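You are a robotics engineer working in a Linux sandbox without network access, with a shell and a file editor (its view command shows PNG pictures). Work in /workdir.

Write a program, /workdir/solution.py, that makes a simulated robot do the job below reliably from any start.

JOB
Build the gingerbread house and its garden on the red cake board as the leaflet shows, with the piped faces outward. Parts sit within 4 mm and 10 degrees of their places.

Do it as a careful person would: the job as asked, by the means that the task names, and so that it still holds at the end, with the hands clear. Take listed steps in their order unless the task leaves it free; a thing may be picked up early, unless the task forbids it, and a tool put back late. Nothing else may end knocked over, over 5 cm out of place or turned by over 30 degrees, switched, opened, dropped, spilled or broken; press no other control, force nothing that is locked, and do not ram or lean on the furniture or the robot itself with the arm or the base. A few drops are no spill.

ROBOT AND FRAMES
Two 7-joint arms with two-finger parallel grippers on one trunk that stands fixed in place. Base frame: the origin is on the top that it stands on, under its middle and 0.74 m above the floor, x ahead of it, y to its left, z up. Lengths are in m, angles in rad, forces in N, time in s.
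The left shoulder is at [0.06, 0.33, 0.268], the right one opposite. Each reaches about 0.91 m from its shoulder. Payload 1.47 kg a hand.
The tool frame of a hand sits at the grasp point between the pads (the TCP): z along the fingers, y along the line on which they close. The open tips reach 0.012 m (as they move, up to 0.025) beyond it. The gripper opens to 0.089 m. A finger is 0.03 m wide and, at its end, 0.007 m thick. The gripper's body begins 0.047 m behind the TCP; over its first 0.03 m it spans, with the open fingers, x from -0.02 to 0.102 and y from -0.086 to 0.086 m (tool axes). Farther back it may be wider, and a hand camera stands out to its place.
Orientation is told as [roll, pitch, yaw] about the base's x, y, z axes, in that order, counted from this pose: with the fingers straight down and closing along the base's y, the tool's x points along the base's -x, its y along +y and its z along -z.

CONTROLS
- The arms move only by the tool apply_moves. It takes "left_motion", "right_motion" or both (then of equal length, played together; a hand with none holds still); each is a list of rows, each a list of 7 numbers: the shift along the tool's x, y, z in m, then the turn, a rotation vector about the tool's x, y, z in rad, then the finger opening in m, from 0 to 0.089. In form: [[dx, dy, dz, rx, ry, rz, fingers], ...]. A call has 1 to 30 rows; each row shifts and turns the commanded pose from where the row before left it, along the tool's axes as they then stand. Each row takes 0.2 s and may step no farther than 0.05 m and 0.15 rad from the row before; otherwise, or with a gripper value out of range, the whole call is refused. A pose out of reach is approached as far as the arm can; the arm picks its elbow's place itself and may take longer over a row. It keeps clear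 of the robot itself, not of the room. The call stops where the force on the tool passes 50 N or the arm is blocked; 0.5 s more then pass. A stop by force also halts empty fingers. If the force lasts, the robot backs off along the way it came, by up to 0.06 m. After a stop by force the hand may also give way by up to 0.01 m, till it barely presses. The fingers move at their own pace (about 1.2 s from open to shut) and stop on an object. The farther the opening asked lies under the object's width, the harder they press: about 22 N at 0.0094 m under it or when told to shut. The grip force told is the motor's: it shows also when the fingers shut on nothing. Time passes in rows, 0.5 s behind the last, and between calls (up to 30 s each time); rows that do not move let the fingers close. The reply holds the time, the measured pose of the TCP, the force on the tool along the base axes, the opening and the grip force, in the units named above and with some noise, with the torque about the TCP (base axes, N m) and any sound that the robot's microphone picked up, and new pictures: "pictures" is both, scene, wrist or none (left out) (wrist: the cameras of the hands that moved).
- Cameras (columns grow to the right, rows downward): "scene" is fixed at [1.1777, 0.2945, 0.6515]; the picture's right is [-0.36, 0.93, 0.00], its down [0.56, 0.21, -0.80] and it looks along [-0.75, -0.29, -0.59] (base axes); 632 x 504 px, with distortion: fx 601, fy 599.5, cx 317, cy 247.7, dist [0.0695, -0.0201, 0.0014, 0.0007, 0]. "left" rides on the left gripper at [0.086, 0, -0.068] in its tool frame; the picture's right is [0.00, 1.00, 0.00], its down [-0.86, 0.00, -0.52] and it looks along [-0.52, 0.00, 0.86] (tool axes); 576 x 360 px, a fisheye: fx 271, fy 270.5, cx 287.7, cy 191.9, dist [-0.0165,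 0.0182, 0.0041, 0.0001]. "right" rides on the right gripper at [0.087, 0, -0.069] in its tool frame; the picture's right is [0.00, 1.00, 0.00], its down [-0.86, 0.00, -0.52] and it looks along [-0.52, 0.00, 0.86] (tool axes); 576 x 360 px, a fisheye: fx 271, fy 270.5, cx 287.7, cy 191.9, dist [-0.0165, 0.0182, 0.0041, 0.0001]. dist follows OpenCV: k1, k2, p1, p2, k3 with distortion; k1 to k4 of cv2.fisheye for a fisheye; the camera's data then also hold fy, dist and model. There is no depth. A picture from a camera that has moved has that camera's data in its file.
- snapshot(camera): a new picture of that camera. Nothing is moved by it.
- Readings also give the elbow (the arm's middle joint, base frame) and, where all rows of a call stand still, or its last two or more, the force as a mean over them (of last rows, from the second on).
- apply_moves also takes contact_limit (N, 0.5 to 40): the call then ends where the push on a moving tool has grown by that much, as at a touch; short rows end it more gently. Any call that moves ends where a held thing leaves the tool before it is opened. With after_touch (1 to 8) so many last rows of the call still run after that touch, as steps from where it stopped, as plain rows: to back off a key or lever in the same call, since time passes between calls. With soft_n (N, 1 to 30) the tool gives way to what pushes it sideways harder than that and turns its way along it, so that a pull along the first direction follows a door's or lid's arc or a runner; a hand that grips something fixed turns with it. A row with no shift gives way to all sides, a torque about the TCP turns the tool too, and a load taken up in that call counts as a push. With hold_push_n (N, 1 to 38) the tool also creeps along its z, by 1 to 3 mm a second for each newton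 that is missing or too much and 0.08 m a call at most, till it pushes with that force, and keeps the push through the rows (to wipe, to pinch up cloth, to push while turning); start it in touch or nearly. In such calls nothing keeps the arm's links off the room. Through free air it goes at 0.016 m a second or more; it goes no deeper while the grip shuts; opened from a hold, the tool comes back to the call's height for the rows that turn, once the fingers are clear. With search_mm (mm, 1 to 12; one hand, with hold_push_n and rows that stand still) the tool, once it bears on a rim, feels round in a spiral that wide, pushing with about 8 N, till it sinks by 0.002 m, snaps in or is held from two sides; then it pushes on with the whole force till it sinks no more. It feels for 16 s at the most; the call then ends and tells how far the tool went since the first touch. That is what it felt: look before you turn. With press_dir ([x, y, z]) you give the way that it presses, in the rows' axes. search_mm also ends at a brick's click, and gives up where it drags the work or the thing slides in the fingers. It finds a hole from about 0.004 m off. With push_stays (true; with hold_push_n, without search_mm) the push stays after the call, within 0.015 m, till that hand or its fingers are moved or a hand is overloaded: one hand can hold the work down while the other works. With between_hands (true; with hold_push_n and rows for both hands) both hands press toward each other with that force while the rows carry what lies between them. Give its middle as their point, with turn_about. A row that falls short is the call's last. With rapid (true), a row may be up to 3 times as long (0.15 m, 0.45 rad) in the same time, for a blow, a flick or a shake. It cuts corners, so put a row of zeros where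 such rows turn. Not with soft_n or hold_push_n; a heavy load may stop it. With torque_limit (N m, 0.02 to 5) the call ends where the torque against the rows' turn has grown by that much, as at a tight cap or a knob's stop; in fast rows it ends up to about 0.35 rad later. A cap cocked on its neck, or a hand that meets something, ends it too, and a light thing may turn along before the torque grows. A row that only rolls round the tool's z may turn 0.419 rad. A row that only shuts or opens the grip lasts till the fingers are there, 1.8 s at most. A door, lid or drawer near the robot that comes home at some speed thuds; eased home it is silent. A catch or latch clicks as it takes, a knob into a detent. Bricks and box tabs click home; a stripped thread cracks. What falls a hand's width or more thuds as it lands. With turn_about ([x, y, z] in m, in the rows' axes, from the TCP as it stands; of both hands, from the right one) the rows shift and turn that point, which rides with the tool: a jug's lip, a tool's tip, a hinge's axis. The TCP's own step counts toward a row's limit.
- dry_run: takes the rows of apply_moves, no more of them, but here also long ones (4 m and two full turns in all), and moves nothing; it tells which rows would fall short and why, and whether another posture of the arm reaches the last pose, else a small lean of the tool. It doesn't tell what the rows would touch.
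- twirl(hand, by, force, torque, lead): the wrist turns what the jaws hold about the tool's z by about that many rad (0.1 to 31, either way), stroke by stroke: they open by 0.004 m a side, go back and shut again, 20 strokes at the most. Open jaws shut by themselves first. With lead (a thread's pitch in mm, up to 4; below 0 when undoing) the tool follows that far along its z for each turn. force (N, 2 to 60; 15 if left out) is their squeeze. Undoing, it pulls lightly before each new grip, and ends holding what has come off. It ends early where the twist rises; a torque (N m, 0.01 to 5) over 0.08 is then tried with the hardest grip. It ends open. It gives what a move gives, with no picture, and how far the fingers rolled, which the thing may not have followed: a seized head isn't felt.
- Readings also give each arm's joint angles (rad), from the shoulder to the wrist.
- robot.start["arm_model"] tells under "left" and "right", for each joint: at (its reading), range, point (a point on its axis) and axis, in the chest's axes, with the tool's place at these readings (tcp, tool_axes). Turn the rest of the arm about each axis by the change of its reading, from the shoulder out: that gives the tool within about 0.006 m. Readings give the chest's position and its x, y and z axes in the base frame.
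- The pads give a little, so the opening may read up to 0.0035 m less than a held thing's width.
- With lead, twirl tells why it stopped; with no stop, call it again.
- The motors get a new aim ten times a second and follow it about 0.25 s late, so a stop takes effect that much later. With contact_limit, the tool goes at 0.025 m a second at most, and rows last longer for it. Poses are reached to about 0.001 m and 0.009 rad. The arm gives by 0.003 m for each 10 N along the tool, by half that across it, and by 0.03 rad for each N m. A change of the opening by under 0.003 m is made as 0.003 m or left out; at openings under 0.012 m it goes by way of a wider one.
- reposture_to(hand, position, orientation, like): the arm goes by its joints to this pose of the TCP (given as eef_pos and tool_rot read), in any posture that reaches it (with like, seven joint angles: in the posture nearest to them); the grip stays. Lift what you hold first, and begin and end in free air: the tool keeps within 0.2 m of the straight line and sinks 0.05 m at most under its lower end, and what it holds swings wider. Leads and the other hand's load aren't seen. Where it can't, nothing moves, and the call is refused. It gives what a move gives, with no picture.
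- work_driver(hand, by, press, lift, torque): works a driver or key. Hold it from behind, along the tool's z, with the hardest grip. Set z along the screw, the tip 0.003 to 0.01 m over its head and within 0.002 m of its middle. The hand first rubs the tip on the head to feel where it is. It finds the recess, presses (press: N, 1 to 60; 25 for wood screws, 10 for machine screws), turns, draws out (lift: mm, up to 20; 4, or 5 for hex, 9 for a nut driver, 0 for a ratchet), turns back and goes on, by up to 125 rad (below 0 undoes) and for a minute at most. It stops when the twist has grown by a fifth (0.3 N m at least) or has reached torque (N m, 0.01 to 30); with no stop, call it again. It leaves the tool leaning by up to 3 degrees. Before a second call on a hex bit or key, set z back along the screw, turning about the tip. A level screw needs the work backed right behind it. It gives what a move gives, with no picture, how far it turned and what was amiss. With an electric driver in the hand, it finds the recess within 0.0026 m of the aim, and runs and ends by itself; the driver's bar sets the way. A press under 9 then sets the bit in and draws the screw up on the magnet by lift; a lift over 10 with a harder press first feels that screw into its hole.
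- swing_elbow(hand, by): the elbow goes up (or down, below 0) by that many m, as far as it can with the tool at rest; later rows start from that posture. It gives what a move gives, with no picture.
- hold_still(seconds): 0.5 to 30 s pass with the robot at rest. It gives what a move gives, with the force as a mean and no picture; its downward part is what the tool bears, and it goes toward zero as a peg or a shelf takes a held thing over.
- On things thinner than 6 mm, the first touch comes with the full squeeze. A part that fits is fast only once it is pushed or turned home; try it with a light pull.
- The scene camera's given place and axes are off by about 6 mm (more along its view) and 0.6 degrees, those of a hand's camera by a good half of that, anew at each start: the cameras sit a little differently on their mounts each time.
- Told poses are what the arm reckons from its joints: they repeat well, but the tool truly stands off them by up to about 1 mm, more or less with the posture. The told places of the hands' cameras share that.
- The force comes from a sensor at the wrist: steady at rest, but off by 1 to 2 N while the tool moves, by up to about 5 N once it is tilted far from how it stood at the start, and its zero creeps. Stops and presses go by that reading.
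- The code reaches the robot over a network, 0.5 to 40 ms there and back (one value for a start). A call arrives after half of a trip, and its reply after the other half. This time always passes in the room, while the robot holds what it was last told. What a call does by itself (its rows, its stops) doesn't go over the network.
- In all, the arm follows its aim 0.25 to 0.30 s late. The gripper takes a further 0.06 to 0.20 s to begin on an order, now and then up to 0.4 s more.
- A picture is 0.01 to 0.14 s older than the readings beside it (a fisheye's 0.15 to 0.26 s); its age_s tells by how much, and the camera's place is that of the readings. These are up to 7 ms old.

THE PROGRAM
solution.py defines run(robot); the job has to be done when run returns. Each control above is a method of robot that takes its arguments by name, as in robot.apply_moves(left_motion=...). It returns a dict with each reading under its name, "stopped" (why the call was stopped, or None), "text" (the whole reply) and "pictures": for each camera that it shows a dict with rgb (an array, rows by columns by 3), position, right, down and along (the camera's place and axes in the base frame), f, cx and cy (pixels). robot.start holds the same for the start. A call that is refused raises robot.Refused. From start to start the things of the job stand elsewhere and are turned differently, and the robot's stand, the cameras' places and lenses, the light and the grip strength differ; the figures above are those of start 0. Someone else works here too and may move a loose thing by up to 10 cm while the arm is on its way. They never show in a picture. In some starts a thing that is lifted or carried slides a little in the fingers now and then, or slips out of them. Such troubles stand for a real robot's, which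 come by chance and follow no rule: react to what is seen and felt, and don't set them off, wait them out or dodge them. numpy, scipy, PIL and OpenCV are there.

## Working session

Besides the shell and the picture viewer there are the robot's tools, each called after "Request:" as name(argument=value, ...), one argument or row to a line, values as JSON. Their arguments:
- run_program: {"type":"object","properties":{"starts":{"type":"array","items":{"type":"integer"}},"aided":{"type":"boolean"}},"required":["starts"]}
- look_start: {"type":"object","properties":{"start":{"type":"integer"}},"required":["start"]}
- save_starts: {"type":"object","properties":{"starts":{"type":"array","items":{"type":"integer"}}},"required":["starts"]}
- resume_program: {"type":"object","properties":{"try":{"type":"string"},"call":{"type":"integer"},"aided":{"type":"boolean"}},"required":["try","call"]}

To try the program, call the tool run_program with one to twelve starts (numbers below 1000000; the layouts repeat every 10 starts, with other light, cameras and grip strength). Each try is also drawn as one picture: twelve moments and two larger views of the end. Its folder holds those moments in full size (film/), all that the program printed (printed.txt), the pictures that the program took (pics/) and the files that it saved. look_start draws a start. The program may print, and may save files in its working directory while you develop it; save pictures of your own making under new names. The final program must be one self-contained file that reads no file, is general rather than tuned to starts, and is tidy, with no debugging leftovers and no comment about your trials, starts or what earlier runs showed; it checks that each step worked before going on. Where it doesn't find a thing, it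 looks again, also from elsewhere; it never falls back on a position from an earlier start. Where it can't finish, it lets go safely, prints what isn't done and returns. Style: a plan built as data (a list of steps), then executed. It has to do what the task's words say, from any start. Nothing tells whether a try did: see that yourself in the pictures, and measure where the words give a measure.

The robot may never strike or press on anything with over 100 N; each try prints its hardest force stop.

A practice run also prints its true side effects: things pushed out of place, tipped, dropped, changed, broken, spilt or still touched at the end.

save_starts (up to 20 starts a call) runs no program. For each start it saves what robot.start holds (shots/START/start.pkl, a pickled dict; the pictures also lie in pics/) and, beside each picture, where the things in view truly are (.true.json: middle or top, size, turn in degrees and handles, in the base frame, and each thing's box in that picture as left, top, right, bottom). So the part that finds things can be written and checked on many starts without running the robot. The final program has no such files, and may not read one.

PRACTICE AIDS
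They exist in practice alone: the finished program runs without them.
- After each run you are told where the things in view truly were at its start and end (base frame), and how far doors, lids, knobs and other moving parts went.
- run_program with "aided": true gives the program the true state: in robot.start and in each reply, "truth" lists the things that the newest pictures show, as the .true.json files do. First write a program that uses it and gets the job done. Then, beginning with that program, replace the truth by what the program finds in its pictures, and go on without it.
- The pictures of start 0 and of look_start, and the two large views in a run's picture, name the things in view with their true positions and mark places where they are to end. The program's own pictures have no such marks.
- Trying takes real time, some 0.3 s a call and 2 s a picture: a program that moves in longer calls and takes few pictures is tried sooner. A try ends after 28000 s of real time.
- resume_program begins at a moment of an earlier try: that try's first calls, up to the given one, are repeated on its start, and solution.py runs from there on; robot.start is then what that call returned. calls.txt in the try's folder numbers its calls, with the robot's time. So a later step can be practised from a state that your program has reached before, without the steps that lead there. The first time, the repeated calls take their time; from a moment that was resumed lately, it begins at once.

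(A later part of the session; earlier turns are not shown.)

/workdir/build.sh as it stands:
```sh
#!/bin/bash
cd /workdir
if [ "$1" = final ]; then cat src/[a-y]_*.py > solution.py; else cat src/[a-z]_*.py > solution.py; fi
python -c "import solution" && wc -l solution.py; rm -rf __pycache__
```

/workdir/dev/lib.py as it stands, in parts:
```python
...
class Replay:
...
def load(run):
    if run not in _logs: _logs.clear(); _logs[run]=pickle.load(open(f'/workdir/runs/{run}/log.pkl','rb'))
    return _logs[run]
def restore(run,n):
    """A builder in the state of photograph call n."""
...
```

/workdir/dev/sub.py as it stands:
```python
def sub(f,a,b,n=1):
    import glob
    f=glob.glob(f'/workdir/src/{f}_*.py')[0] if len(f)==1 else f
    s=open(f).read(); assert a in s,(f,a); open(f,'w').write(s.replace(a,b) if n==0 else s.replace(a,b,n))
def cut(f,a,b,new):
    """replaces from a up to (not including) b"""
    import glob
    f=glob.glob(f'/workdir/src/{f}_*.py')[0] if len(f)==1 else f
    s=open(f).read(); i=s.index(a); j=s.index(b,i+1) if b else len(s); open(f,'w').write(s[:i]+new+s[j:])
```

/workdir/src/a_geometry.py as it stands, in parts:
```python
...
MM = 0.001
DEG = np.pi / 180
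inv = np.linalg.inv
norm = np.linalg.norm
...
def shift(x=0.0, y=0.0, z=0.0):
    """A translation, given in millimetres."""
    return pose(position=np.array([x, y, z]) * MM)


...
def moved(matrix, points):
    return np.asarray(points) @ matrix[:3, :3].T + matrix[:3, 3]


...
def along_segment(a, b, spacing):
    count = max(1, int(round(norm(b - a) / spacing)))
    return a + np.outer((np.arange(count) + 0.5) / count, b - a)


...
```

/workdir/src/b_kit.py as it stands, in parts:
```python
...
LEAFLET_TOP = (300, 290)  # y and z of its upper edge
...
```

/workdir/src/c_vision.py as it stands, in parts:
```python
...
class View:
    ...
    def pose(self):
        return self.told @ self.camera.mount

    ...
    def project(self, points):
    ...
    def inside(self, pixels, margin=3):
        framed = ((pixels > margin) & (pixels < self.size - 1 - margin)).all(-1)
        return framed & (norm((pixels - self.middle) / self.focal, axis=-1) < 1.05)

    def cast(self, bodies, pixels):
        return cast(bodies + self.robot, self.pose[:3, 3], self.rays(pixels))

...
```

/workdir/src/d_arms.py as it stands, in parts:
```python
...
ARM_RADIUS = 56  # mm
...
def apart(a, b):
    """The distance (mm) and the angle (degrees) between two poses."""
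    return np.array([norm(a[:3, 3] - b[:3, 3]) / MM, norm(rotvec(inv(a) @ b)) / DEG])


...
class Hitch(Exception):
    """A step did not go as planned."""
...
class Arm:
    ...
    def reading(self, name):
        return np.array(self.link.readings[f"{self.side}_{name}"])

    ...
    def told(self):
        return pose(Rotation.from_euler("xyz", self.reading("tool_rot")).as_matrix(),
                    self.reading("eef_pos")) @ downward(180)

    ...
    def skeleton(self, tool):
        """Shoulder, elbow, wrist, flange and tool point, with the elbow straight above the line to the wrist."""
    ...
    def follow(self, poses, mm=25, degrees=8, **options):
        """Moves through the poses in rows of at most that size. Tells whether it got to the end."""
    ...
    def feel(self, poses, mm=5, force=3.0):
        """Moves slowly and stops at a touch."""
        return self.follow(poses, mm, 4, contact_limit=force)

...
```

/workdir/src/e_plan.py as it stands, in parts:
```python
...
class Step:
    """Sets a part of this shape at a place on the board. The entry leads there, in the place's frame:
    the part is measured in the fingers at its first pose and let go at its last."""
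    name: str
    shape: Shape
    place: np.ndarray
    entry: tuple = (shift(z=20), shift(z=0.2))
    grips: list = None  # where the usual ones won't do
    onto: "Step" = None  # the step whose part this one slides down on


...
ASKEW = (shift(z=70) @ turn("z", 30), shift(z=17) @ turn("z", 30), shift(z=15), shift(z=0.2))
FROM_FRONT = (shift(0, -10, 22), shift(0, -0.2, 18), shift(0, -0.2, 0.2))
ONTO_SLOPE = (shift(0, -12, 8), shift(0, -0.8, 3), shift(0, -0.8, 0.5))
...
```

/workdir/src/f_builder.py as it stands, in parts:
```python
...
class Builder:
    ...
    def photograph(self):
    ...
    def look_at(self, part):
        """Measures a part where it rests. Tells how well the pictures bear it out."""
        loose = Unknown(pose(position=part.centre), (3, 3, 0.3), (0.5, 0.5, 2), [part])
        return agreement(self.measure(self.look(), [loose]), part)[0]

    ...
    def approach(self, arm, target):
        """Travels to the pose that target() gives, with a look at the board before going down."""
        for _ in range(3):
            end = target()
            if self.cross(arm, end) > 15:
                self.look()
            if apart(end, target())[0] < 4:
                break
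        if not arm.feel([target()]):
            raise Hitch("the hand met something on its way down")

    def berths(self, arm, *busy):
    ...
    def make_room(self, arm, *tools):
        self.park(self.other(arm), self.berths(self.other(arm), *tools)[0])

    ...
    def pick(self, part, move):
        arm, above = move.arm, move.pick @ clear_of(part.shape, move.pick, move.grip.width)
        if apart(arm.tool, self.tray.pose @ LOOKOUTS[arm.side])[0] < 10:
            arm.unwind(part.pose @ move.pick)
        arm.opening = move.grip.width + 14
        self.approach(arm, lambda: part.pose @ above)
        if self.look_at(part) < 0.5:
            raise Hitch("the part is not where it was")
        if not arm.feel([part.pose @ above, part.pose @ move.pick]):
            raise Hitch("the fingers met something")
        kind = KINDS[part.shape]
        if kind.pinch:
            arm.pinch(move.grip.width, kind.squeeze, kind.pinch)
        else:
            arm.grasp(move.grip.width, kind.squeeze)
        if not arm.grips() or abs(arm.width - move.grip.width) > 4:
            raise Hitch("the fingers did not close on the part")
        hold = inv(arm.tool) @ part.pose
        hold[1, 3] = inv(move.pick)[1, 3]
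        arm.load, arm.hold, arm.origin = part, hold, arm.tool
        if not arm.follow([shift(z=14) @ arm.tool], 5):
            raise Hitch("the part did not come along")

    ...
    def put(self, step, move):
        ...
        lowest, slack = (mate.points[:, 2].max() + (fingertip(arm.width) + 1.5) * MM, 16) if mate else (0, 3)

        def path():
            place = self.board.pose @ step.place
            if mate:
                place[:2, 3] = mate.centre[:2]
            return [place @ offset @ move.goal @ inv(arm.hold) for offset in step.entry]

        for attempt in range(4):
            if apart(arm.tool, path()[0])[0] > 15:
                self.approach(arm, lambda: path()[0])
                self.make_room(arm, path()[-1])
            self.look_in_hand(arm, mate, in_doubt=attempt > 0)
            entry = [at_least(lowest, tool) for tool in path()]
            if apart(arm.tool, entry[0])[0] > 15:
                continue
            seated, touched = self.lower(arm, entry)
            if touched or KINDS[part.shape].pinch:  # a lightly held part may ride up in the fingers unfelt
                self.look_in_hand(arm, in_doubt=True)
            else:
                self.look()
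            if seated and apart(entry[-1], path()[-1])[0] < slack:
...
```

```bash
cd /workdir && grep -h leant runs/031_start85/log.txt | sed 's/  */ /g' | cut -c1-200; W=190 ./lg 031_start70 'STEP right roof' 'PLACED' | sed 's/fit .* \(\[[^]]*\] |\)/fit \1/'; W=190 ./lg 031_start88 'STEP left roof' 'PLACED'; cat dev/tr.py
```

```text
[508 880.4] apply l 7 c3 [ 335.7 -114.3 44. ] q [ 0.2 0.9 -0.1 1.4 0.2 0.6 -0.2] F [-0.1 0.2 0.1] w 33.3 0.1 {'the left upper arm leant on something, up to 15 N': ''}
[509 881.5] apply l 1 [ 335.7 -114.4 44.2] q [ 0.2 0.9 -0.1 1.4 0.2 0.6 -0.2] F [-0.2 0.1 -0.1] w 19.2 6.6 {'the left upper arm leant on something, up to 15 N': ''}
[510 882.2] apply l 1 [ 335.7 -114.4 44.2] q [ 0.2 0.9 -0.1 1.4 0.2 0.6 -0.2] F [-0.1 0.1 0. ] w 19.2 6.3 {'the left upper arm leant on something, up to 15 N': ''}
[511 883.4] apply l 3 [ 335.9 -114.6 57.7] q [ 0.2 0.9 -0.1 1.4 0.2 0.6 -0.2] F [-0.1 0.2 -0.2] w 19.2 6.7 {'the left upper arm leant on something, up to 15 N': ''}
[138 283.2] STEP right roof panel
[139 283.2] move left [ -0. -0. 62.7 0. 180. 0. ] [0. 0. 0. 0. 0. 0.]
[140 285.9] repos l 0 [249.3 50.9 170. ] F [-0.1 -0.1 0.2] w 88.7 0.1 
[141 292.6] l 26 [235.7 40.3 114.4] F [ 0.1 -0.1 0.3] w 20.7 0.1 
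[142 293.4] l 1 c3 [235.5 40.3 115.4] F [0.1 0.1 0.3] w 20.7 0.0 
[143 294.1] fit [ 0.6 0.5 0. 0.4 0.1 -0.2] | white:0.60/43,0.92/493,0.90/396 roof :0.88/124,0.66/61,0.85/74
[144 297.2] l 10 c3 [235.9 40. 71.4] F [ 0.4 -0.1 0.4] w 20.7 0.1 
[145 299.1] l 1 [236. 39.9 72.8] F [0.2 0.1 0.3] w 6.1 26.5 
[146 299.9] l 1 [236. 39.9 72.8] F [0.1 0.1 0.5] w 5.5 26.3 
[147 301.0] l 3 [235.9 39.2 86.5] F [ 0.1 0.1 -0.4] w 5.5 25.9 
[148 305.8] l 19 [ 7.6 43.4 158.4] F [ 0.5 -0.6 0.5] w 6.1 26.6 
[150 308.6] l 6 c3 [ 8.1 42.3 130.4] F [ 0.4 -0.4 0.3] w 5.5 26.8 
[151 309.3] fit [-0. 0.3 0.1 -0. -0. 0.2] | white:0.79/253,0.92/496,0.94/319 roof :0.50/80,0.66/62,0.57/42
[151 309.3] wide [-0.4 0.1 4.8 -0. -0.1 0. ] 0.60/187
[152 312.2] l 8 c4 [ 4.9 42.3 119.3] F [ 0.6 -0.3 0.3] w 5.5 26.3 
[154 314.2] l 1 [ 4.5 42.1 119.5] F [ 0.6 -0.3 0.9] w 12.0 0.1 
[155 314.9] l 1 [ 4.5 42.1 119.5] F [ 0.6 -0.3 0.8] w 12.0 0.0 
[156 316.9] l 7 [-24.7 41.9 141.3] F [ 0.9 -0.5 0.5] w 12.0 0.1 
[157 321.7] l 20 [249.4 49.3 177.7] F [ 0.2 -0.1 -0.2] w 88.7 0.0 
[158 322.7] l 2 c3 [250.6 50.2 170.7] F [ 0.1 -0.2 0.4] w 88.7 0.0 
[159 323.4] repos l 0 [250.6 50.3 170.7] F [0.1 0.1 0.3] w 88.7 0.0 
[160 324.2] fit [-0.1 0.1 -0. -0.1 -0.1 0. ] | white:0.79/507,0.92/493,0.88/383 gable:0.71/21,0.90/58,0.95/37
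[160 324.2] fit [-0.4 0.7 -0.6 -0.5 -0.4 -0.2] | white:0.80/506,0.92/496,0.89/382 gable:0.90/21,0.93/58,0.95/37
[160 324.2] INSPECT gab:0.93/116/1.1/1 gab:0.94/130/0.8/1 sid:0.89/27/1.0/2 sid:0.82/73/1.0/1 doo:0.72/87/1.3/3 roo:0.94/518/2.1/0
[160 324.2] PLACED right roof panel
[171 353.4] STEP left roof panel
[172 353.4] move left [ 0. 0. 76.7 180. 0. 0. ] [0. 0. 0. 0. 0. 0.]
[173 355.9] repos l 0 [249.7 49.9 170. ] F [-0.4 0.1 0.1] w 88.7 0.0 
[174 361.3] l 16 [-235.2 40.7 163.5] F [ 0.1 -0.1 0.2] w 20.8 0.0 
[176 364.9] l 10 c3 [-234.7 39.2 113.9] F [0.1 0.1 0.4] w 20.8 0.1 
[177 365.6] fit 0.3 s [-0.1 0.1 -0.1] [-0. -0.2 -0.3] [ 0.2 -0. -0.1] [ 0.3 -0.4 0.2 0.1 0.2 -0. ] | white:0.74/47,0.92/495,0.97/636 roof :0.95/124,0.91/300,0.80/75
[178 368.2] l 7 c3 [-235.2 39.4 86.5] F [-0.3 -0.4 -0.2] w 20.8 0.0 
[179 369.3] l 1 [-235.2 39.4 86.5] F [-0.4 -0.2 -0.1] w 6.8 11.5 
[180 370.1] l 1 [-235.3 39.5 86.5] F [-0.2 -0.2 -0.2] w 6.8 11.2 
[181 371.2] l 3 [-235.6 39. 99.9] F [-0.3 -0.1 -0.1] w 6.8 11.4 
[182 376.1] l 19 [ -7.8 41.7 171.6] F [-0.5 0.1 -0.8] w 6.8 11.2 
[184 378.7] l 5 c3 [ -7.9 42. 149.5] F [-0.4 0.1 -0.4] w 6.8 10.7 
[185 379.5] fit 0.4 s [-0. 0. 0.] [ 0.1 -0.5 -0.2] [ 0.3 0. -0. ] [ 0. 0.1 0.1 0.2 0.1 -0. ] | white:0.84/280,0.93/494,0.97/629 roof :0.75/87,0.85/65,0.72/40
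[185 379.5] wide [ 0.1 0. 0.4 0.1 0.2 -0. ] 0.79/194
[186 382.1] l 7 c4 [ -6.6 42. 137.1] F [-0.3 0. -0.5] w 6.8 11.3 
[188 384.3] l 1 [ -6.7 42.1 137.2] F [-0.2 0.1 -0.2] w 13.3 0.1 
[189 385.1] l 1 [ -6.7 42.1 137.2] F [-0.2 0.1 -0.2] w 13.3 0.0 
[190 386.6] l 5 [ 12.7 42.7 158.3] F [-0.5 0.1 -0.2] w 13.3 0.2 
[191 390.3] l 15 [249.7 50.9 169.9] F [ 0.2 0.3 -0.6] w 88.7 0.1 
[192 391.4] repos l 0 [249.8 51.1 169.6] F [-0.3 -0.3 -0. ] w 88.7 0.0 
[193 392.2] fit 0.6 s [-0. 0.2 -0.1] [-0. -0.5 -0.2] [0.1 0. 0.1] [-0. 0. 0. -0. -0. 0.] | white:0.83/507,0.93/495,0.98/631 gable:0.71/21,0.81/58,0.76/29
[193 392.2] fit 0.9 s [ 0. -0.1 -0.1] [-0. -0.2 -0.1] [ 0.1 -0.1 -0. ] [-0.2 0.3 -0.1 -1. -0.7 -0.1] | white:0.84/506,0.94/488,0.98/631 gable:0.71/21,0.83/58,0.74/31
[193 392.2] INSPECT gab:0.78/110/0.4/1 gab:0.74/62/3.1/2 sid:0.89/18/2.1/4 sid:0.84/80/0.9/1 doo:0.62/89/0.6/1 roo:0.99/730/0.6/0 roo:0.83/141/0.8/1
[193 392.2] PLACED left roof panel
from lib import *
run=sys.argv[1]; a,b=map(int,sys.argv[2:4]); key=sys.argv[4]
s,log=load(run)
for n in range(a,b+1):
    c,ar,r=log[n-1]
    if 'state' not in ar: continue
    th=r['truth']; bd=[t for t in th if 'board' in t['name']][0]
    B=pose(position=(*bd['centre'][:2],0))@pose(ar['state']['board'][:3,:3]); Bi=inv(B)
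    bb=restore(run,n); E=inv(bb.board.pose)
    out=[]
    for t in th:
        if key in t['name']:
            p=moved(Bi,t['centre'])/MM
            if p[0]<0: out.append('%s %s y%.1f t%.1f'%(t['name'][:4],p.round(1),t['yaw']-rotvec(B)[2]/DEG,t['tilt']))
    print(n,ar['state']['by'][-2][:10],' '.join(out),[ (moved(E,x.tool[:3,3])/MM).round(1) for x in bb.arms if x.load or ar['state']['by'][-2]=='look_at'][:1])
print(th[9])
```

```bash
cd /workdir/dev && sed -i "s/if p\[0\]<0: out/if len(sys.argv)<6 or p[0]*float(sys.argv[5])>0: out/; /^print(th\[9\])/d" tr.py && python tr.py 031_start70 143 215 roof | cut -c1-170; python tr.py 031_start88 177 300 roof | cut -c1-170
```

```text
143 look_at ging [-234.9   41.4   43. ] y0.3 t0.0 ging [235.3  39.9  43. ] y0.3 t0.0 [array([235.5,  40.2, 115.4])]
149 approach ging [-234.9   41.7   43. ] y0.2 t0.0 ging [ 35.2  41.1 139. ] y89.2 t55.0 [array([  7.8,  43.5, 158.1])]
151 look_in_ha ging [-235.    41.3   43. ] y0.3 t0.0 ging [ 35.2  41.2 111. ] y89.3 t55.0 [array([  8.1,  42.4, 130.1])]
153 put ging [-235.    41.3   43. ] y0.3 t0.0 ging [ 31.6  40.5 100. ] y89.3 t55.0 [array([  4.8,  42.2, 119.5])]
160 inspect ging [-235.    41.1   43. ] y0.3 t0.0 ging [32.3 39.8 98. ] y90.3 t55.0 []
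164 approach ging [-235.    41.3   43. ] y0.3 t0.0 ging [32.3 39.7 98. ] y90.3 t55.0 []
166 look_at ging [-235.1   40.4   43. ] y0.5 t0.0 ging [32.2 39.9 98. ] y90.5 t55.0 [array([-235.2,   39.8,  115.4])]
172 approach ging [-37.1  42.1 140. ] y-89.5 t43.0 ging [32.2 39.9 98. ] y90.5 t55.0 [array([ -7.4,  42.9, 171.9])]
174 look_in_ha ging [-37.1  42.2 118. ] y-89.6 t43.0 ging [32.3 39.8 98. ] y90.4 t55.0 [array([ -6.9,  42.3, 149.7])]
176 put ging [-35.6  42.2 106. ] y-89.7 t43.0 ging [32.3 39.8 98. ] y90.3 t55.0 [array([ -5.2,  42.8, 137.3])]
183 inspect ging [-32.1  41.5  98. ] y-89.6 t55.0 ging [32.3 39.8 98. ] y90.4 t55.0 []
187 look_at ging [-32.   41.6  98. ] y-89.7 t55.0 ging [32.3 39.7 98. ] y90.3 t55.0 [array([250.7,  49.9, 170.2])]
204 look_in_ha ging [-32.1  41.5  98. ] y-89.6 t55.0 ging [32.3 39.8 98. ] y90.4 t55.0 [array([  0.2,  43.3, 162.5])]
206 look_in_ha ging [-32.1  41.5  98. ] y-89.6 t55.0 ging [32.2 39.8 98. ] y90.4 t55.0 [array([  0.3,  42.3, 147.2])]
212 inspect ging [-32.1  41.5  98. ] y-89.6 t55.0 ging [32.2 39.8 98. ] y90.4 t55.0 []
177 look_at ging [-235.3   39.5   43. ] y-0.4 t0.0 ging [32.8 41.  99. ] y89.6 t55.0 [array([-234.8,   39. ,  114.3])]
183 approach ging [-37.2  40.5 140. ] y-89.4 t42.0 ging [32.8 41.  99. ] y89.6 t55.0 [array([ -7.8,  41.8, 171.4])]
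185 look_in_ha ging [-37.2  40.5 118. ] y-89.4 t43.0 ging [32.8 40.9 99. ] y89.6 t55.0 [array([ -7.9,  42. , 149.7])]
187 put ging [-35.8  40.5 105. ] y-89.4 t43.0 ging [32.8 40.9 99. ] y89.6 t55.0 [array([ -6.6,  42.1, 137.2])]
193 inspect ging [-31.6  40.4  99. ] y-90.4 t55.0 ging [32.8 40.9 99. ] y89.6 t55.0 []
198 look_at ging [-31.6  40.4  99. ] y-90.4 t55.0 ging [32.8 41.  99. ] y89.6 t55.0 [array([250.2,  51.1, 169.5])]
214 approach ging [-31.6  40.4  99. ] y-90.4 t55.0 ging [32.8 40.9 99. ] y89.6 t55.0 [array([  0.5,  42.7, 186.8])]
216 look_in_ha ging [-31.6  40.3  99. ] y-90.3 t55.0 ging [32.8 41.  99. ] y89.7 t55.0 [array([  0.5,  42.2, 162.9])]
219 look_in_ha ging [-31.6  40.3  99. ] y-90.3 t55.0 ging [32.8 41.  99. ] y89.7 t55.0 [array([ -0.6,  43. , 147.9])]
225 inspect ging [-31.6  40.4  99. ] y-90.4 t55.0 ging [32.8 40.9 99. ] y89.6 t55.0 []
233 approach ging [-31.6  40.3  99. ] y-90.3 t55.0 ging [32.8 41.  99. ] y89.7 t55.0 []
235 look_at ging [-31.6  40.4  99. ] y-90.3 t55.0 ging [32.8 41.  99. ] y89.7 t55.0 [array([-305.2,  -25.1,  115. ])]
261 approach ging [-31.6  40.4  99. ] y-90.3 t55.0 ging [32.8 41.  99. ] y89.7 t55.0 [array([-100.2,   41.8,  122.4])]
266 look_in_ha ging [-31.6  40.3  99. ] y-90.3 t55.0 ging [32.8 41.  99. ] y89.7 t55.0 [array([-100.4,   42.1,  104.3])]
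268 look_in_ha ging [-31.6  40.3  99. ] y-90.3 t55.0 ging [32.8 41.  99. ] y89.7 t55.0 [array([-100.1,   42.9,   84.7])]
275 inspect ging [-31.6  40.4  99. ] y-90.4 t55.0 ging [32.8 41.  99. ] y89.6 t55.0 []
280 look_at ging [-31.6  40.4  99. ] y-90.4 t55.0 ging [32.8 41.  99. ] y89.6 t55.0 [array([304.6, -24.6, 115. ])]
```

```bash
cd /workdir/dev && cat score.py; cat > cl.py <<'E'
from lib import *
for d in sorted(glob.glob('/workdir/runs/031_*')):
    run=os.path.basename(d); s,log=load(run); b=Builder(Replay(s,None)); arm=b.arms[0]
    tray=[e for e in log if 'state' in e[1]][-1][1]['state']['tray']; R=[]; q=[]
    for n,(c,a,r) in enumerate(log):
        if c=='dry_run' or isinstance(r,str) or not('left_motion' in a or a.get('hand')=='left'): continue
        b.link.readings.update(r); q.append((round(r['left_joint angles'][0],2),n+1))
        f=lambda e:norm((moved(inv(tray),along_segment(arm.shoulder,e,.01))/MM)[:,1:]-LEAFLET_TOP,axis=1).min()-ARM_RADIUS
        R.append((f(arm.reading('elbow')),f(arm.skeleton(arm.told)[1]),n+1,*moved(inv(tray),arm.told[:3,3])[:2]/MM,*r['left_joint angles'][:3]))
    R=np.array(sorted(R)); seen=set(); out=[]
    for x in R:
        k=tuple((x[3:5]/30).round())
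        if k not in seen and len(out)<3: seen.add(k); out.append('%.0f/%.0f #%d (%.0f,%.0f) q %.2f %.2f %.1f'%tuple(x))
    print(run,'|'.join(out),min(q))
E
python cl.py
```

```text
# score.py runs... : true errors of the parts at the last photograph of aided runs
from lib import *
def score(th):
    b=[t for t in th if 'board' in t['name']][0]; best=None
    for dy in np.arange(-.5,.51,.1):
        B=pose(position=(*b['centre'][:2],0))@turn('z',b['yaw']+dy); E=[]
        for t in th:
            c=[]
            for s in PLAN:
                if KINDS[s.shape].name.split()[0] in t['name']:
                    P=moved(B@s.place,s.shape.centre-(0,0,.001*(s.shape is FENCE))); y=rotvec(B)[2]/DEG+np.arctan2(s.place[1,0],s.place[0,0])/DEG
                    per=1e-9 if 'drop' in t['name'] else 360 if s.shape in(GABLE,SIDE,ROOF,DOOR) else 180
                    c.append((norm(P-t['centre'])/MM,abs((t['yaw']-y-90*(s.shape is WAFER)+per/2)%per-per/2),s.name))
            if c: E.append(min(c))
        if best is None or sum(e[0]**2 for e in E)<sum(e[0]**2 for e in best): best=E
    return '%d parts, worst %.1f mm %s, %.0f deg'%(len({e[2] for e in best}),max(best)[0],max(best)[2],max(e[1] for e in best))
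if __name__=='__main__':
  for a in sys.argv[1:]:
    for r in sorted(glob.glob(f'/workdir/runs/{a}*/log.pkl')):
        run=r.split('/')[-2]; _,log=load(run)
        th=[x[2]['truth'] for x in log if not isinstance(x[2],str) and 'state' in x[1]][-1]
        print(run,score(th),'tilt',max(t['tilt'] for t in th if 'roof' not in t['name'] and 'wafer' not in t['name']),[x[2]['heard'] for x in log if 'heard' in x[2]])
031_start70 13/21 #483 (247,-152) q 0.52 0.79 -0.3|19/29 #360 (288,-91) q 0.53 0.76 -0.4|23/25 #399 (200,-90) q 0.35 0.74 -0.1 (0.04, 17)
031_start74 19/25 #516 (247,-152) q 0.50 0.80 -0.3|30/30 #433 (200,-90) q 0.25 0.76 0.0|33/42 #300 (304,-25) q 0.28 0.75 -0.3 (0.09, 16)
031_start79 19/22 #525 (250,-155) q 0.46 0.81 -0.1|37/43 #381 (288,-90) q 0.55 0.68 -0.3|38/38 #444 (200,-91) q 0.33 0.69 0.0 (0.12, 17)
031_start80 12/21 #498 (247,-152) q 0.54 0.80 -0.3|18/29 #358 (287,-91) q 0.53 0.77 -0.4|25/35 #356 (282,-91) q 0.56 0.72 -0.5 (0.03, 17)
031_start82 18/18 #511 (131,-166) q 0.43 0.82 0.1|22/21 #493 (191,-155) q 0.35 0.81 0.1|32/30 #553 (250,-156) q 0.20 0.78 0.1 (-0.07, 17)
031_start84 19/25 #525 (246,-153) q 0.48 0.80 -0.2|29/29 #420 (199,-91) q 0.27 0.76 0.0|33/42 #286 (305,-25) q 0.29 0.75 -0.3 (0.06, 16)
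031_start85 12/15 #509 (336,-116) q 0.20 0.89 -0.1|18/23 #489 (245,-151) q 0.48 0.79 -0.2|26/33 #366 (287,-91) q 0.48 0.73 -0.3 (0.08, 15)
031_start88 17/20 #524 (249,-156) q 0.41 0.81 -0.1|35/35 #446 (200,-90) q 0.30 0.69 0.0|42/41 #381 (289,-89) q 0.27 0.65 -0.0 (0.03, 118)
```

```bash
cd /workdir/dev && cat > leaf4.py <<'E'
from lib import *
for a in sys.argv[1:]:
  for d in sorted(glob.glob(f'/workdir/runs/{a}*')):
    run=os.path.basename(d)
    s,log=load(run); ns=[n+1 for n,e in enumerate(log) if 'state' in e[1] and 'inspect' in e[1]['state']['by']]
    b=restore(run,ns[-1]); v=b.photograph()[2]
    g=lambda p:cv2.GaussianBlur(cv2.cvtColor(np.asarray(p['scene']['rgb']),cv2.COLOR_RGB2GRAY),(0,0),.7)
    g0=g(log[ns[0]-1][2]['pictures']); P=np.array([(x,165+135*t,290*t) for x in range(-190,200,20) for t in np.arange(.3,.95,.07)])*MM
    px=v.project(moved(b.tray.pose,P)); ok=v.inside(px,10)&(v.cast([],px)[1]>norm(moved(b.tray.pose,P)-v.pose[:3,3],axis=1)); P,px=P[ok],px[ok]
    J=np.stack([(v.project(moved(b.tray.pose,P+d))-px) for d in([MM,0,0],[0,MM,0],np.c_[-(P[:,1]-.3),P[:,0]+.1,0*P[:,0]]*DEG)],-1)
    out=run
    for pics in [s['pictures']]+[log[n-1][2]['pictures'] for n in ns[1:]]:
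        if not len(px): break
        q,st,err=cv2.calcOpticalFlowPyrLK(g0,g(pics),px.astype(np.float32),None,winSize=(15,15),maxLevel=2)
        k=(st[:,0]>0)&(err[:,0]<np.maximum(5,np.percentile(err,20)))
        if k.sum()<8: continue
        A=J[k].reshape(-1,3); y=(q-px)[k].ravel(); w=np.ones(len(y))
        for _ in range(15): x=np.linalg.lstsq(A*w[:,None],y*w,rcond=None)[0]; w=1/np.sqrt(.02+(A@x-y)**2)
        out+=' %.0f'%abs(x[1])
    print(out)
E
python leaf4.py 031; cat > roofv.py <<'E'
from lib import *
E=[]
for d in sorted(glob.glob('/workdir/runs/02[2-8]_*')+glob.glob('/workdir/runs/03[1-9]_*')):
    run=os.path.basename(d)
    try: s,log=load(run)
    except Exception: continue
    L=[x for x in log if not isinstance(x[2],str) and 'state' in x[1] and 'truth' in x[2]]
    if not L or len(L[-1][1]['state']['placed'])<12: continue
    th=L[-1][2]['truth']; R=L[-1][1]['state']['board'][:3,:3]
    g=np.mean([t['centre'] for t in th if 'gable' in t['name'] or 'forked' in t['name']],0)
    P=sorted([tuple((np.array(t['centre'])-g)@R/MM) for t in th if 'roof' in t['name'] or 'wafer' in t['name']])
    if len(P)==3: E.append([p[1] for p in P])
E=np.array(E); print(len(E),E.mean(0),E.std(0),E.min(0),E.max(0))
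E
python roofv.py
```

```text
031_start70 0 0 0 0 0 0 0 0 0 0 0 0 0 0 0 0 0 0
031_start74 0 0 0 0 0 0 0 0 0 0 0 0 0 0 0 0 0 0
031_start79 0 0 0 0 0 0 0 0 0 0 0 0 0 0 0 0 0 0
031_start80 0 0 0 0 0 0 0 0 0 0 0 0 0 0 0 0 0 0
031_start82 1 0 0 0 0 0 0 0 0 0 0 0 0 0 0 0 0 0
031_start84 0 0 0 0 0 0 0 0 0 0 0 0 0 0 0 0 0
031_start85 0 0 0 0 0 0 0 0 0 0 0 0 0 0 0 0 3
031_start88 0 0 0 2 2 2 2 2 2 2 2 2 2 2 2 2 2 2
39 [-0.3  -0.33 -0.2 ] [0.9  0.67 0.73] [-2.06 -1.94 -2.82] [1.31 1.06 1.53]
```

```bash
cd /workdir/dev && cat > ed.py <<'E'
from sub import *
sub('f','''        """Travels to the pose that target() gives, with a look at the board before going down."""''',
'''        """Travels to the pose that target() gives, with a look at the board before going down.
        Tells whether it got there without a touch."""''')
sub('f','''        if not arm.feel([target()]):
            raise Hitch("the hand met something on its way down")
''','''        return arm.feel([target()])
''')
sub('f','''        self.approach(arm, lambda: part.pose @ above)
        if self.look_at(part) < 0.5:
''','''        if not self.approach(arm, lambda: part.pose @ above) or self.look_at(part) < 0.5:
''')
sub('f','''        for attempt in range(4):
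            if apart(arm.tool, path()[0])[0] > 15:
                self.approach(arm, lambda: path()[0])
                self.make_room(arm, path()[-1])
''','''        for attempt in range(4):
            if apart(arm.tool, path()[0])[0] > 15:
                if not self.approach(arm, lambda: path()[0]):
                    arm.follow([shift(z=14) @ arm.tool], 5)
                self.make_room(arm, path()[-1])
''')
sub('e','entry: tuple = (shift(z=20), shift(z=0.2))','entry: tuple = (shift(z=24), shift(z=0.2))')
sub('e','FROM_FRONT = (shift(0, -10, 22)','FROM_FRONT = (shift(0, -10, 24)')
E
python ed.py && cd .. && ./build.sh && grep -n "def lower" -A 22 src/f_builder.py | head -5; for r in runs/031*; do awk '/STEP/{s=$4" "$5" "$6} /TOUCH/{c[s]++} END{for(k in c) printf "%s:%d ",k,c[k]; print ""}' <(sed 's/\[ */[/' $r/log.txt); done
```

```text
1526 solution.py
281:    def lower(self, arm, path):
282-        """Feels along the path; where the part meets a sloping edge, it follows the sideways push.
283-        Tells whether the part got in between its guides, and whether it met any on the way."""
284-        steps, unloaded = in_steps(path, 1, 2), arm.reading("contact_force")
285-        ahead = path
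front gable :2 left pointed tree:1 left forked tree:1 
back gable :1 front right drop:1 back left drop:1 
back right drop:1 door  :1 back left drop:1 right pointed tree:1 left forked tree:1 
back gable :1 left pointed tree:1 right fence :1 left forked tree:2 
back gable :5 left pointed tree:1 back right drop:1 right forked tree:1 door  :2 right side panel:5 back left drop:1 
left pointed tree:1 back right drop:1 door  :1 left forked tree:1 
back gable :1 front right drop:1 right forked tree:1 door  :1 back left drop:1 right pointed tree:1 left forked tree:1 
back gable :1 front gable :1 right forked tree:1 left side panel:1 right pointed tree:1 
```

```bash
cd /workdir && W=170 ./lg 031_start82 'STEP right side' 'PLACED' | tail -n +8;  W=170 ./lg 031_start70 'STEP front gable' 'PLACED' | tail -n +10 | head -9; for r in 70 80 85 88; do W=150 ./lg 031_start$r 'STEP left pointed' 'STEP left fence' | grep -A3 'c2.5.*TOUCH' | grep -v fit; done
```

```text
[137 268.8] l 1 [205.6 -25.2 62.7] F [-0.1 0.1 0. ] w 5.6 25.5 
[138 269.5] l 1 [205.5 -25.1 62.7] F [-0.1 0. -0.1] w 5.6 25.6 
[139 270.7] l 3 [205.4 -25.2 76.2] F [-0.1 0. -0.4] w 5.6 25.3 
[140 276.0] l 21 [ 46.4 42.8 184.1] F [-0.3 0.3 -0.7] w 5.6 25.5 
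[141 276.9] BOARD [ 0.62 -0.95 0. -0. -0. 7.07] (np.float64(0.8375350140056023), 1785)
[142 279.2] l 8 c3 [ 46.9 42.7 145. ] F [-0.3 0. -0.3] w 5.6 25.4 
[143 280.0] fit 0.4 s [-0.2 0.1 0.2] [ 0.8 -0.4 0.1] [ 0.1 -0.4 -0.3] [ 0.1 -0.2 0.1 -0.1 0. -0.1] | white:0.86/593,0.94/493,0.96/650 side :0.52/48,0.88/59,0.74/27
[143 280.0] wide [ 0.3 -0.1 0.5 -0. 0.2 -0. ] 0.75/133
[144 286.9] l 30 c4 [48.8 41.8 91. ] F [ 0.1 -0.1 -0.3] w 5.2 25.7 TOUCH row 28 
[145 288.0] l 3 [48.2 42.1 90.6] F [3.5 0. 0.7] w 5.2 25.7 
[146 290.0] l 9 c4 [48.2 42.5 82.3] F [3. 0.3 0.4] w 5.2 25.2 TOUCH row 7 
[147 291.1] l 3 [47.4 42.3 81.6] F [4.3 0.3 2. ] w 5.2 25.8 
[148 292.3] l 4 c4 [47.4 42.9 81.9] F [2.6 0.8 1.5] w 5.2 25.4 TOUCH row 3 
[149 293.5] l 3 [47.4 42.3 81.4] F [2.8 1.2 5.7] w 5.2 25.2 
[150 294.4] l 3 c4 [47.8 41.9 82.3] F [2.1 0.3 2.8] w 5.2 25.5 TOUCH row 2 
[151 295.5] l 3 [48.4 41.8 82.3] F [ 1.3 1.5 12.9] w 5.2 25.4 
[152 296.2] BOARD [-1.59 0.3 -0. -0. -0. -0.75] (np.float64(0.930635838150289), 1384)
[152 296.2] fit 0.3 s [-0.2 -0. 0.1] [ 0.6 -0.3 0.2] [ 0.1 -0.1 -0.1] [ 0. 0.1 0.1 0.1 -0. 0.1] | white:0.85/275,0.92/498,0.98/612 side :0.68/25,0.00/0,0.97/36
[152 296.2] wide [ 0. 0. 0.9 0. -0. 0. ] 0.86/59
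[152 296.2] wide [ 0.5 0. 0.8 0. -0.5 0. ] 0.86/59
[153 300.1] l 13 [ 49.2 43.1 139.4] F [-0.2 -0.1 -0.4] w 5.2 25.6 
[154 300.9] fit 0.4 s [-0.2 0. 0.3] [ 0.7 -0.4 0.1] [ 0.2 -0.3 -0.2] [ 0.1 0. 0.1 0. -0. 0. ] | white:0.87/452,0.92/497,0.97/641 side :0.49/51,0.39/49,0.40/42
[154 300.9] wide [ 0.3 -0. 5.2 -0. -0.2 0. ] 0.66/134
[154 300.9] wide [ 1.2 0. -0.1 0. -0.7 0. ] 0.71/130
[155 308.3] l 30 c4 [45.7 45.1 93. ] F [-0. -0.1 -0.3] w 5.2 25.3 
[156 311.0] l 9 c4 [46.3 43.9 79. ] F [-0.1 -0.1 0.4] w 5.2 25.2 TOUCH row 9 
[158 312.9] l 1 [46.4 43.4 78.9] F [-0.3 0. 0.1] w 12.1 0.0 
[159 313.7] l 1 [46.4 43.4 79. ] F [-0.4 0.1 0.1] w 12.1 0.2 
[160 315.4] l 6 [ 46.4 44.3 112.4] F [-0.2 -0.1 0.1] w 12.1 0.0 
[161 319.1] l 15 [251.6 49.3 169.6] F [-0.2 -0.6 -0. ] w 88.4 0.1 
[162 319.9] repos l 0 [251.9 49.8 169.2] F [-0.2 -0.3 -0.2] w 88.4 0.1 
[163 320.7] fit 0.5 s [-0.6 -0.3 -0.1] [ 0.5 -0.5 0.2] [-0. -0.1 -0.1] [-0.1 -0.1 -0.1 -0.1 -0. 0.1] | white:0.73/495,0.92/497,0.96/633 gable:0.92/75,0.85/97,0.79/78
[163 320.7] fit 0.6 s [-0.2 -0.1 -0.2] [ 0. -0.3 -0.1] [ 0. -0. 0.] [-0.6 -0.9 -0.3 -0.6 -0.3 -0.1] | white:0.75/493,0.92/496,0.97/632 gable:0.86/79,0.88/94,0.72/80
[163 320.7] INSPECT gab:0.83/253/1.3/1 gab:0.85/249/0.9/1 sid:0.93/46/2.0/3 sid:0.83/92/0.7/1
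[163 320.7] PLACED right side panel
[ 39 93.2] r 17 [ -0.1 -0.6 186.5] F [ 0.1 0. -0.1] w 6.5 23.6 
[ 41 96.8] r 11 c3 [ -0.3 0.3 132.2] F [ 0.2 0.1 -0.5] w 6.5 23.9 
[ 42 97.6] fit 0.3 s [ 0. -0.2 -0.3] [-0. 0.2 0.5] [0.2 0. 0. ] [-0.1 0. 0.1 -0.1 -0. -0. ] | white:0.82/674,0.83/718,0.96/734 gable:0.85/106,0.76/80,0.67/89
[ 42 97.6] wide [-0.2 0. 1.2 -0.1 -1. -0. ] 0.88/272
[ 43 100.4] r 8 c4 [ 0.1 -0.1 118.7] F [-0.4 -0. -0.5] w 6.5 23.6 TOUCH row 8 
[ 44 101.5] r 3 [ -0.5 0.3 118.2] F [-2.3 0.1 2.3] w 6.5 23.6 
[ 45 102.8] r 3 c4 [ -0.5 0.2 117.7] F [-0.4 -0.2 -0.8] w 6.5 23.9 TOUCH row 3 
[ 46 103.9] r 3 [ -1.8 -0.4 115. ] F [ 0.1 0.1 -0.6] w 6.5 23.4 
[ 47 104.8] r 2 c4 [ -0.5 0.3 113.7] F [-0.3 -0.3 -0.4] w 6.5 23.7 
[335 591.7] l 25 c2.5 [-99. 43.1 113.5] F [0.4 0. 0.7] w 7.2 2.2 TOUCH row 25 
[336 592.5] wide [-0. 0. 0.1 -0. 0.1 0. ] 0.75/61
[336 592.5] wide [ 2.6 -0. -0.7 -0. -1.9 0. ] 0.64/72
[344 602.5] l 25 c2.5 [-100.5 43. 114.2] F [-0.4 -0.2 0.9] w 6.6 2.5 TOUCH row 25 
[345 603.2] wide [-0.1 -0. 0.2 0. 0.1 -0. ] 0.64/80
[345 603.2] wide [-1.2 -0. 0.7 0. 1.1 -0. ] 0.72/75
[379 668.6] l 25 c2.5 [ 99.5 49. 115.7] F [ 0.1 -0.1 0.5] w 7.2 1.7 TOUCH row 25 
[380 669.4] wide [-0.1 0. 0.4 -0. 0.1 0. ] 0.81/136
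[380 669.4] wide [-0.3 0. 0.5 -0. 0.3 0. ] 0.83/135
[408 704.9] l 25 c2.5 [100.2 36.7 115.8] F [-0.2 -0.4 1.3] w 7.1 2.6 TOUCH row 25 
[409 705.7] wide [-0. 0. 0.2 -0. -0.1 0. ] 0.72/88
[409 705.7] wide [-0.7 0. 0.6 -0. 0.4 0. ] 0.70/88
```

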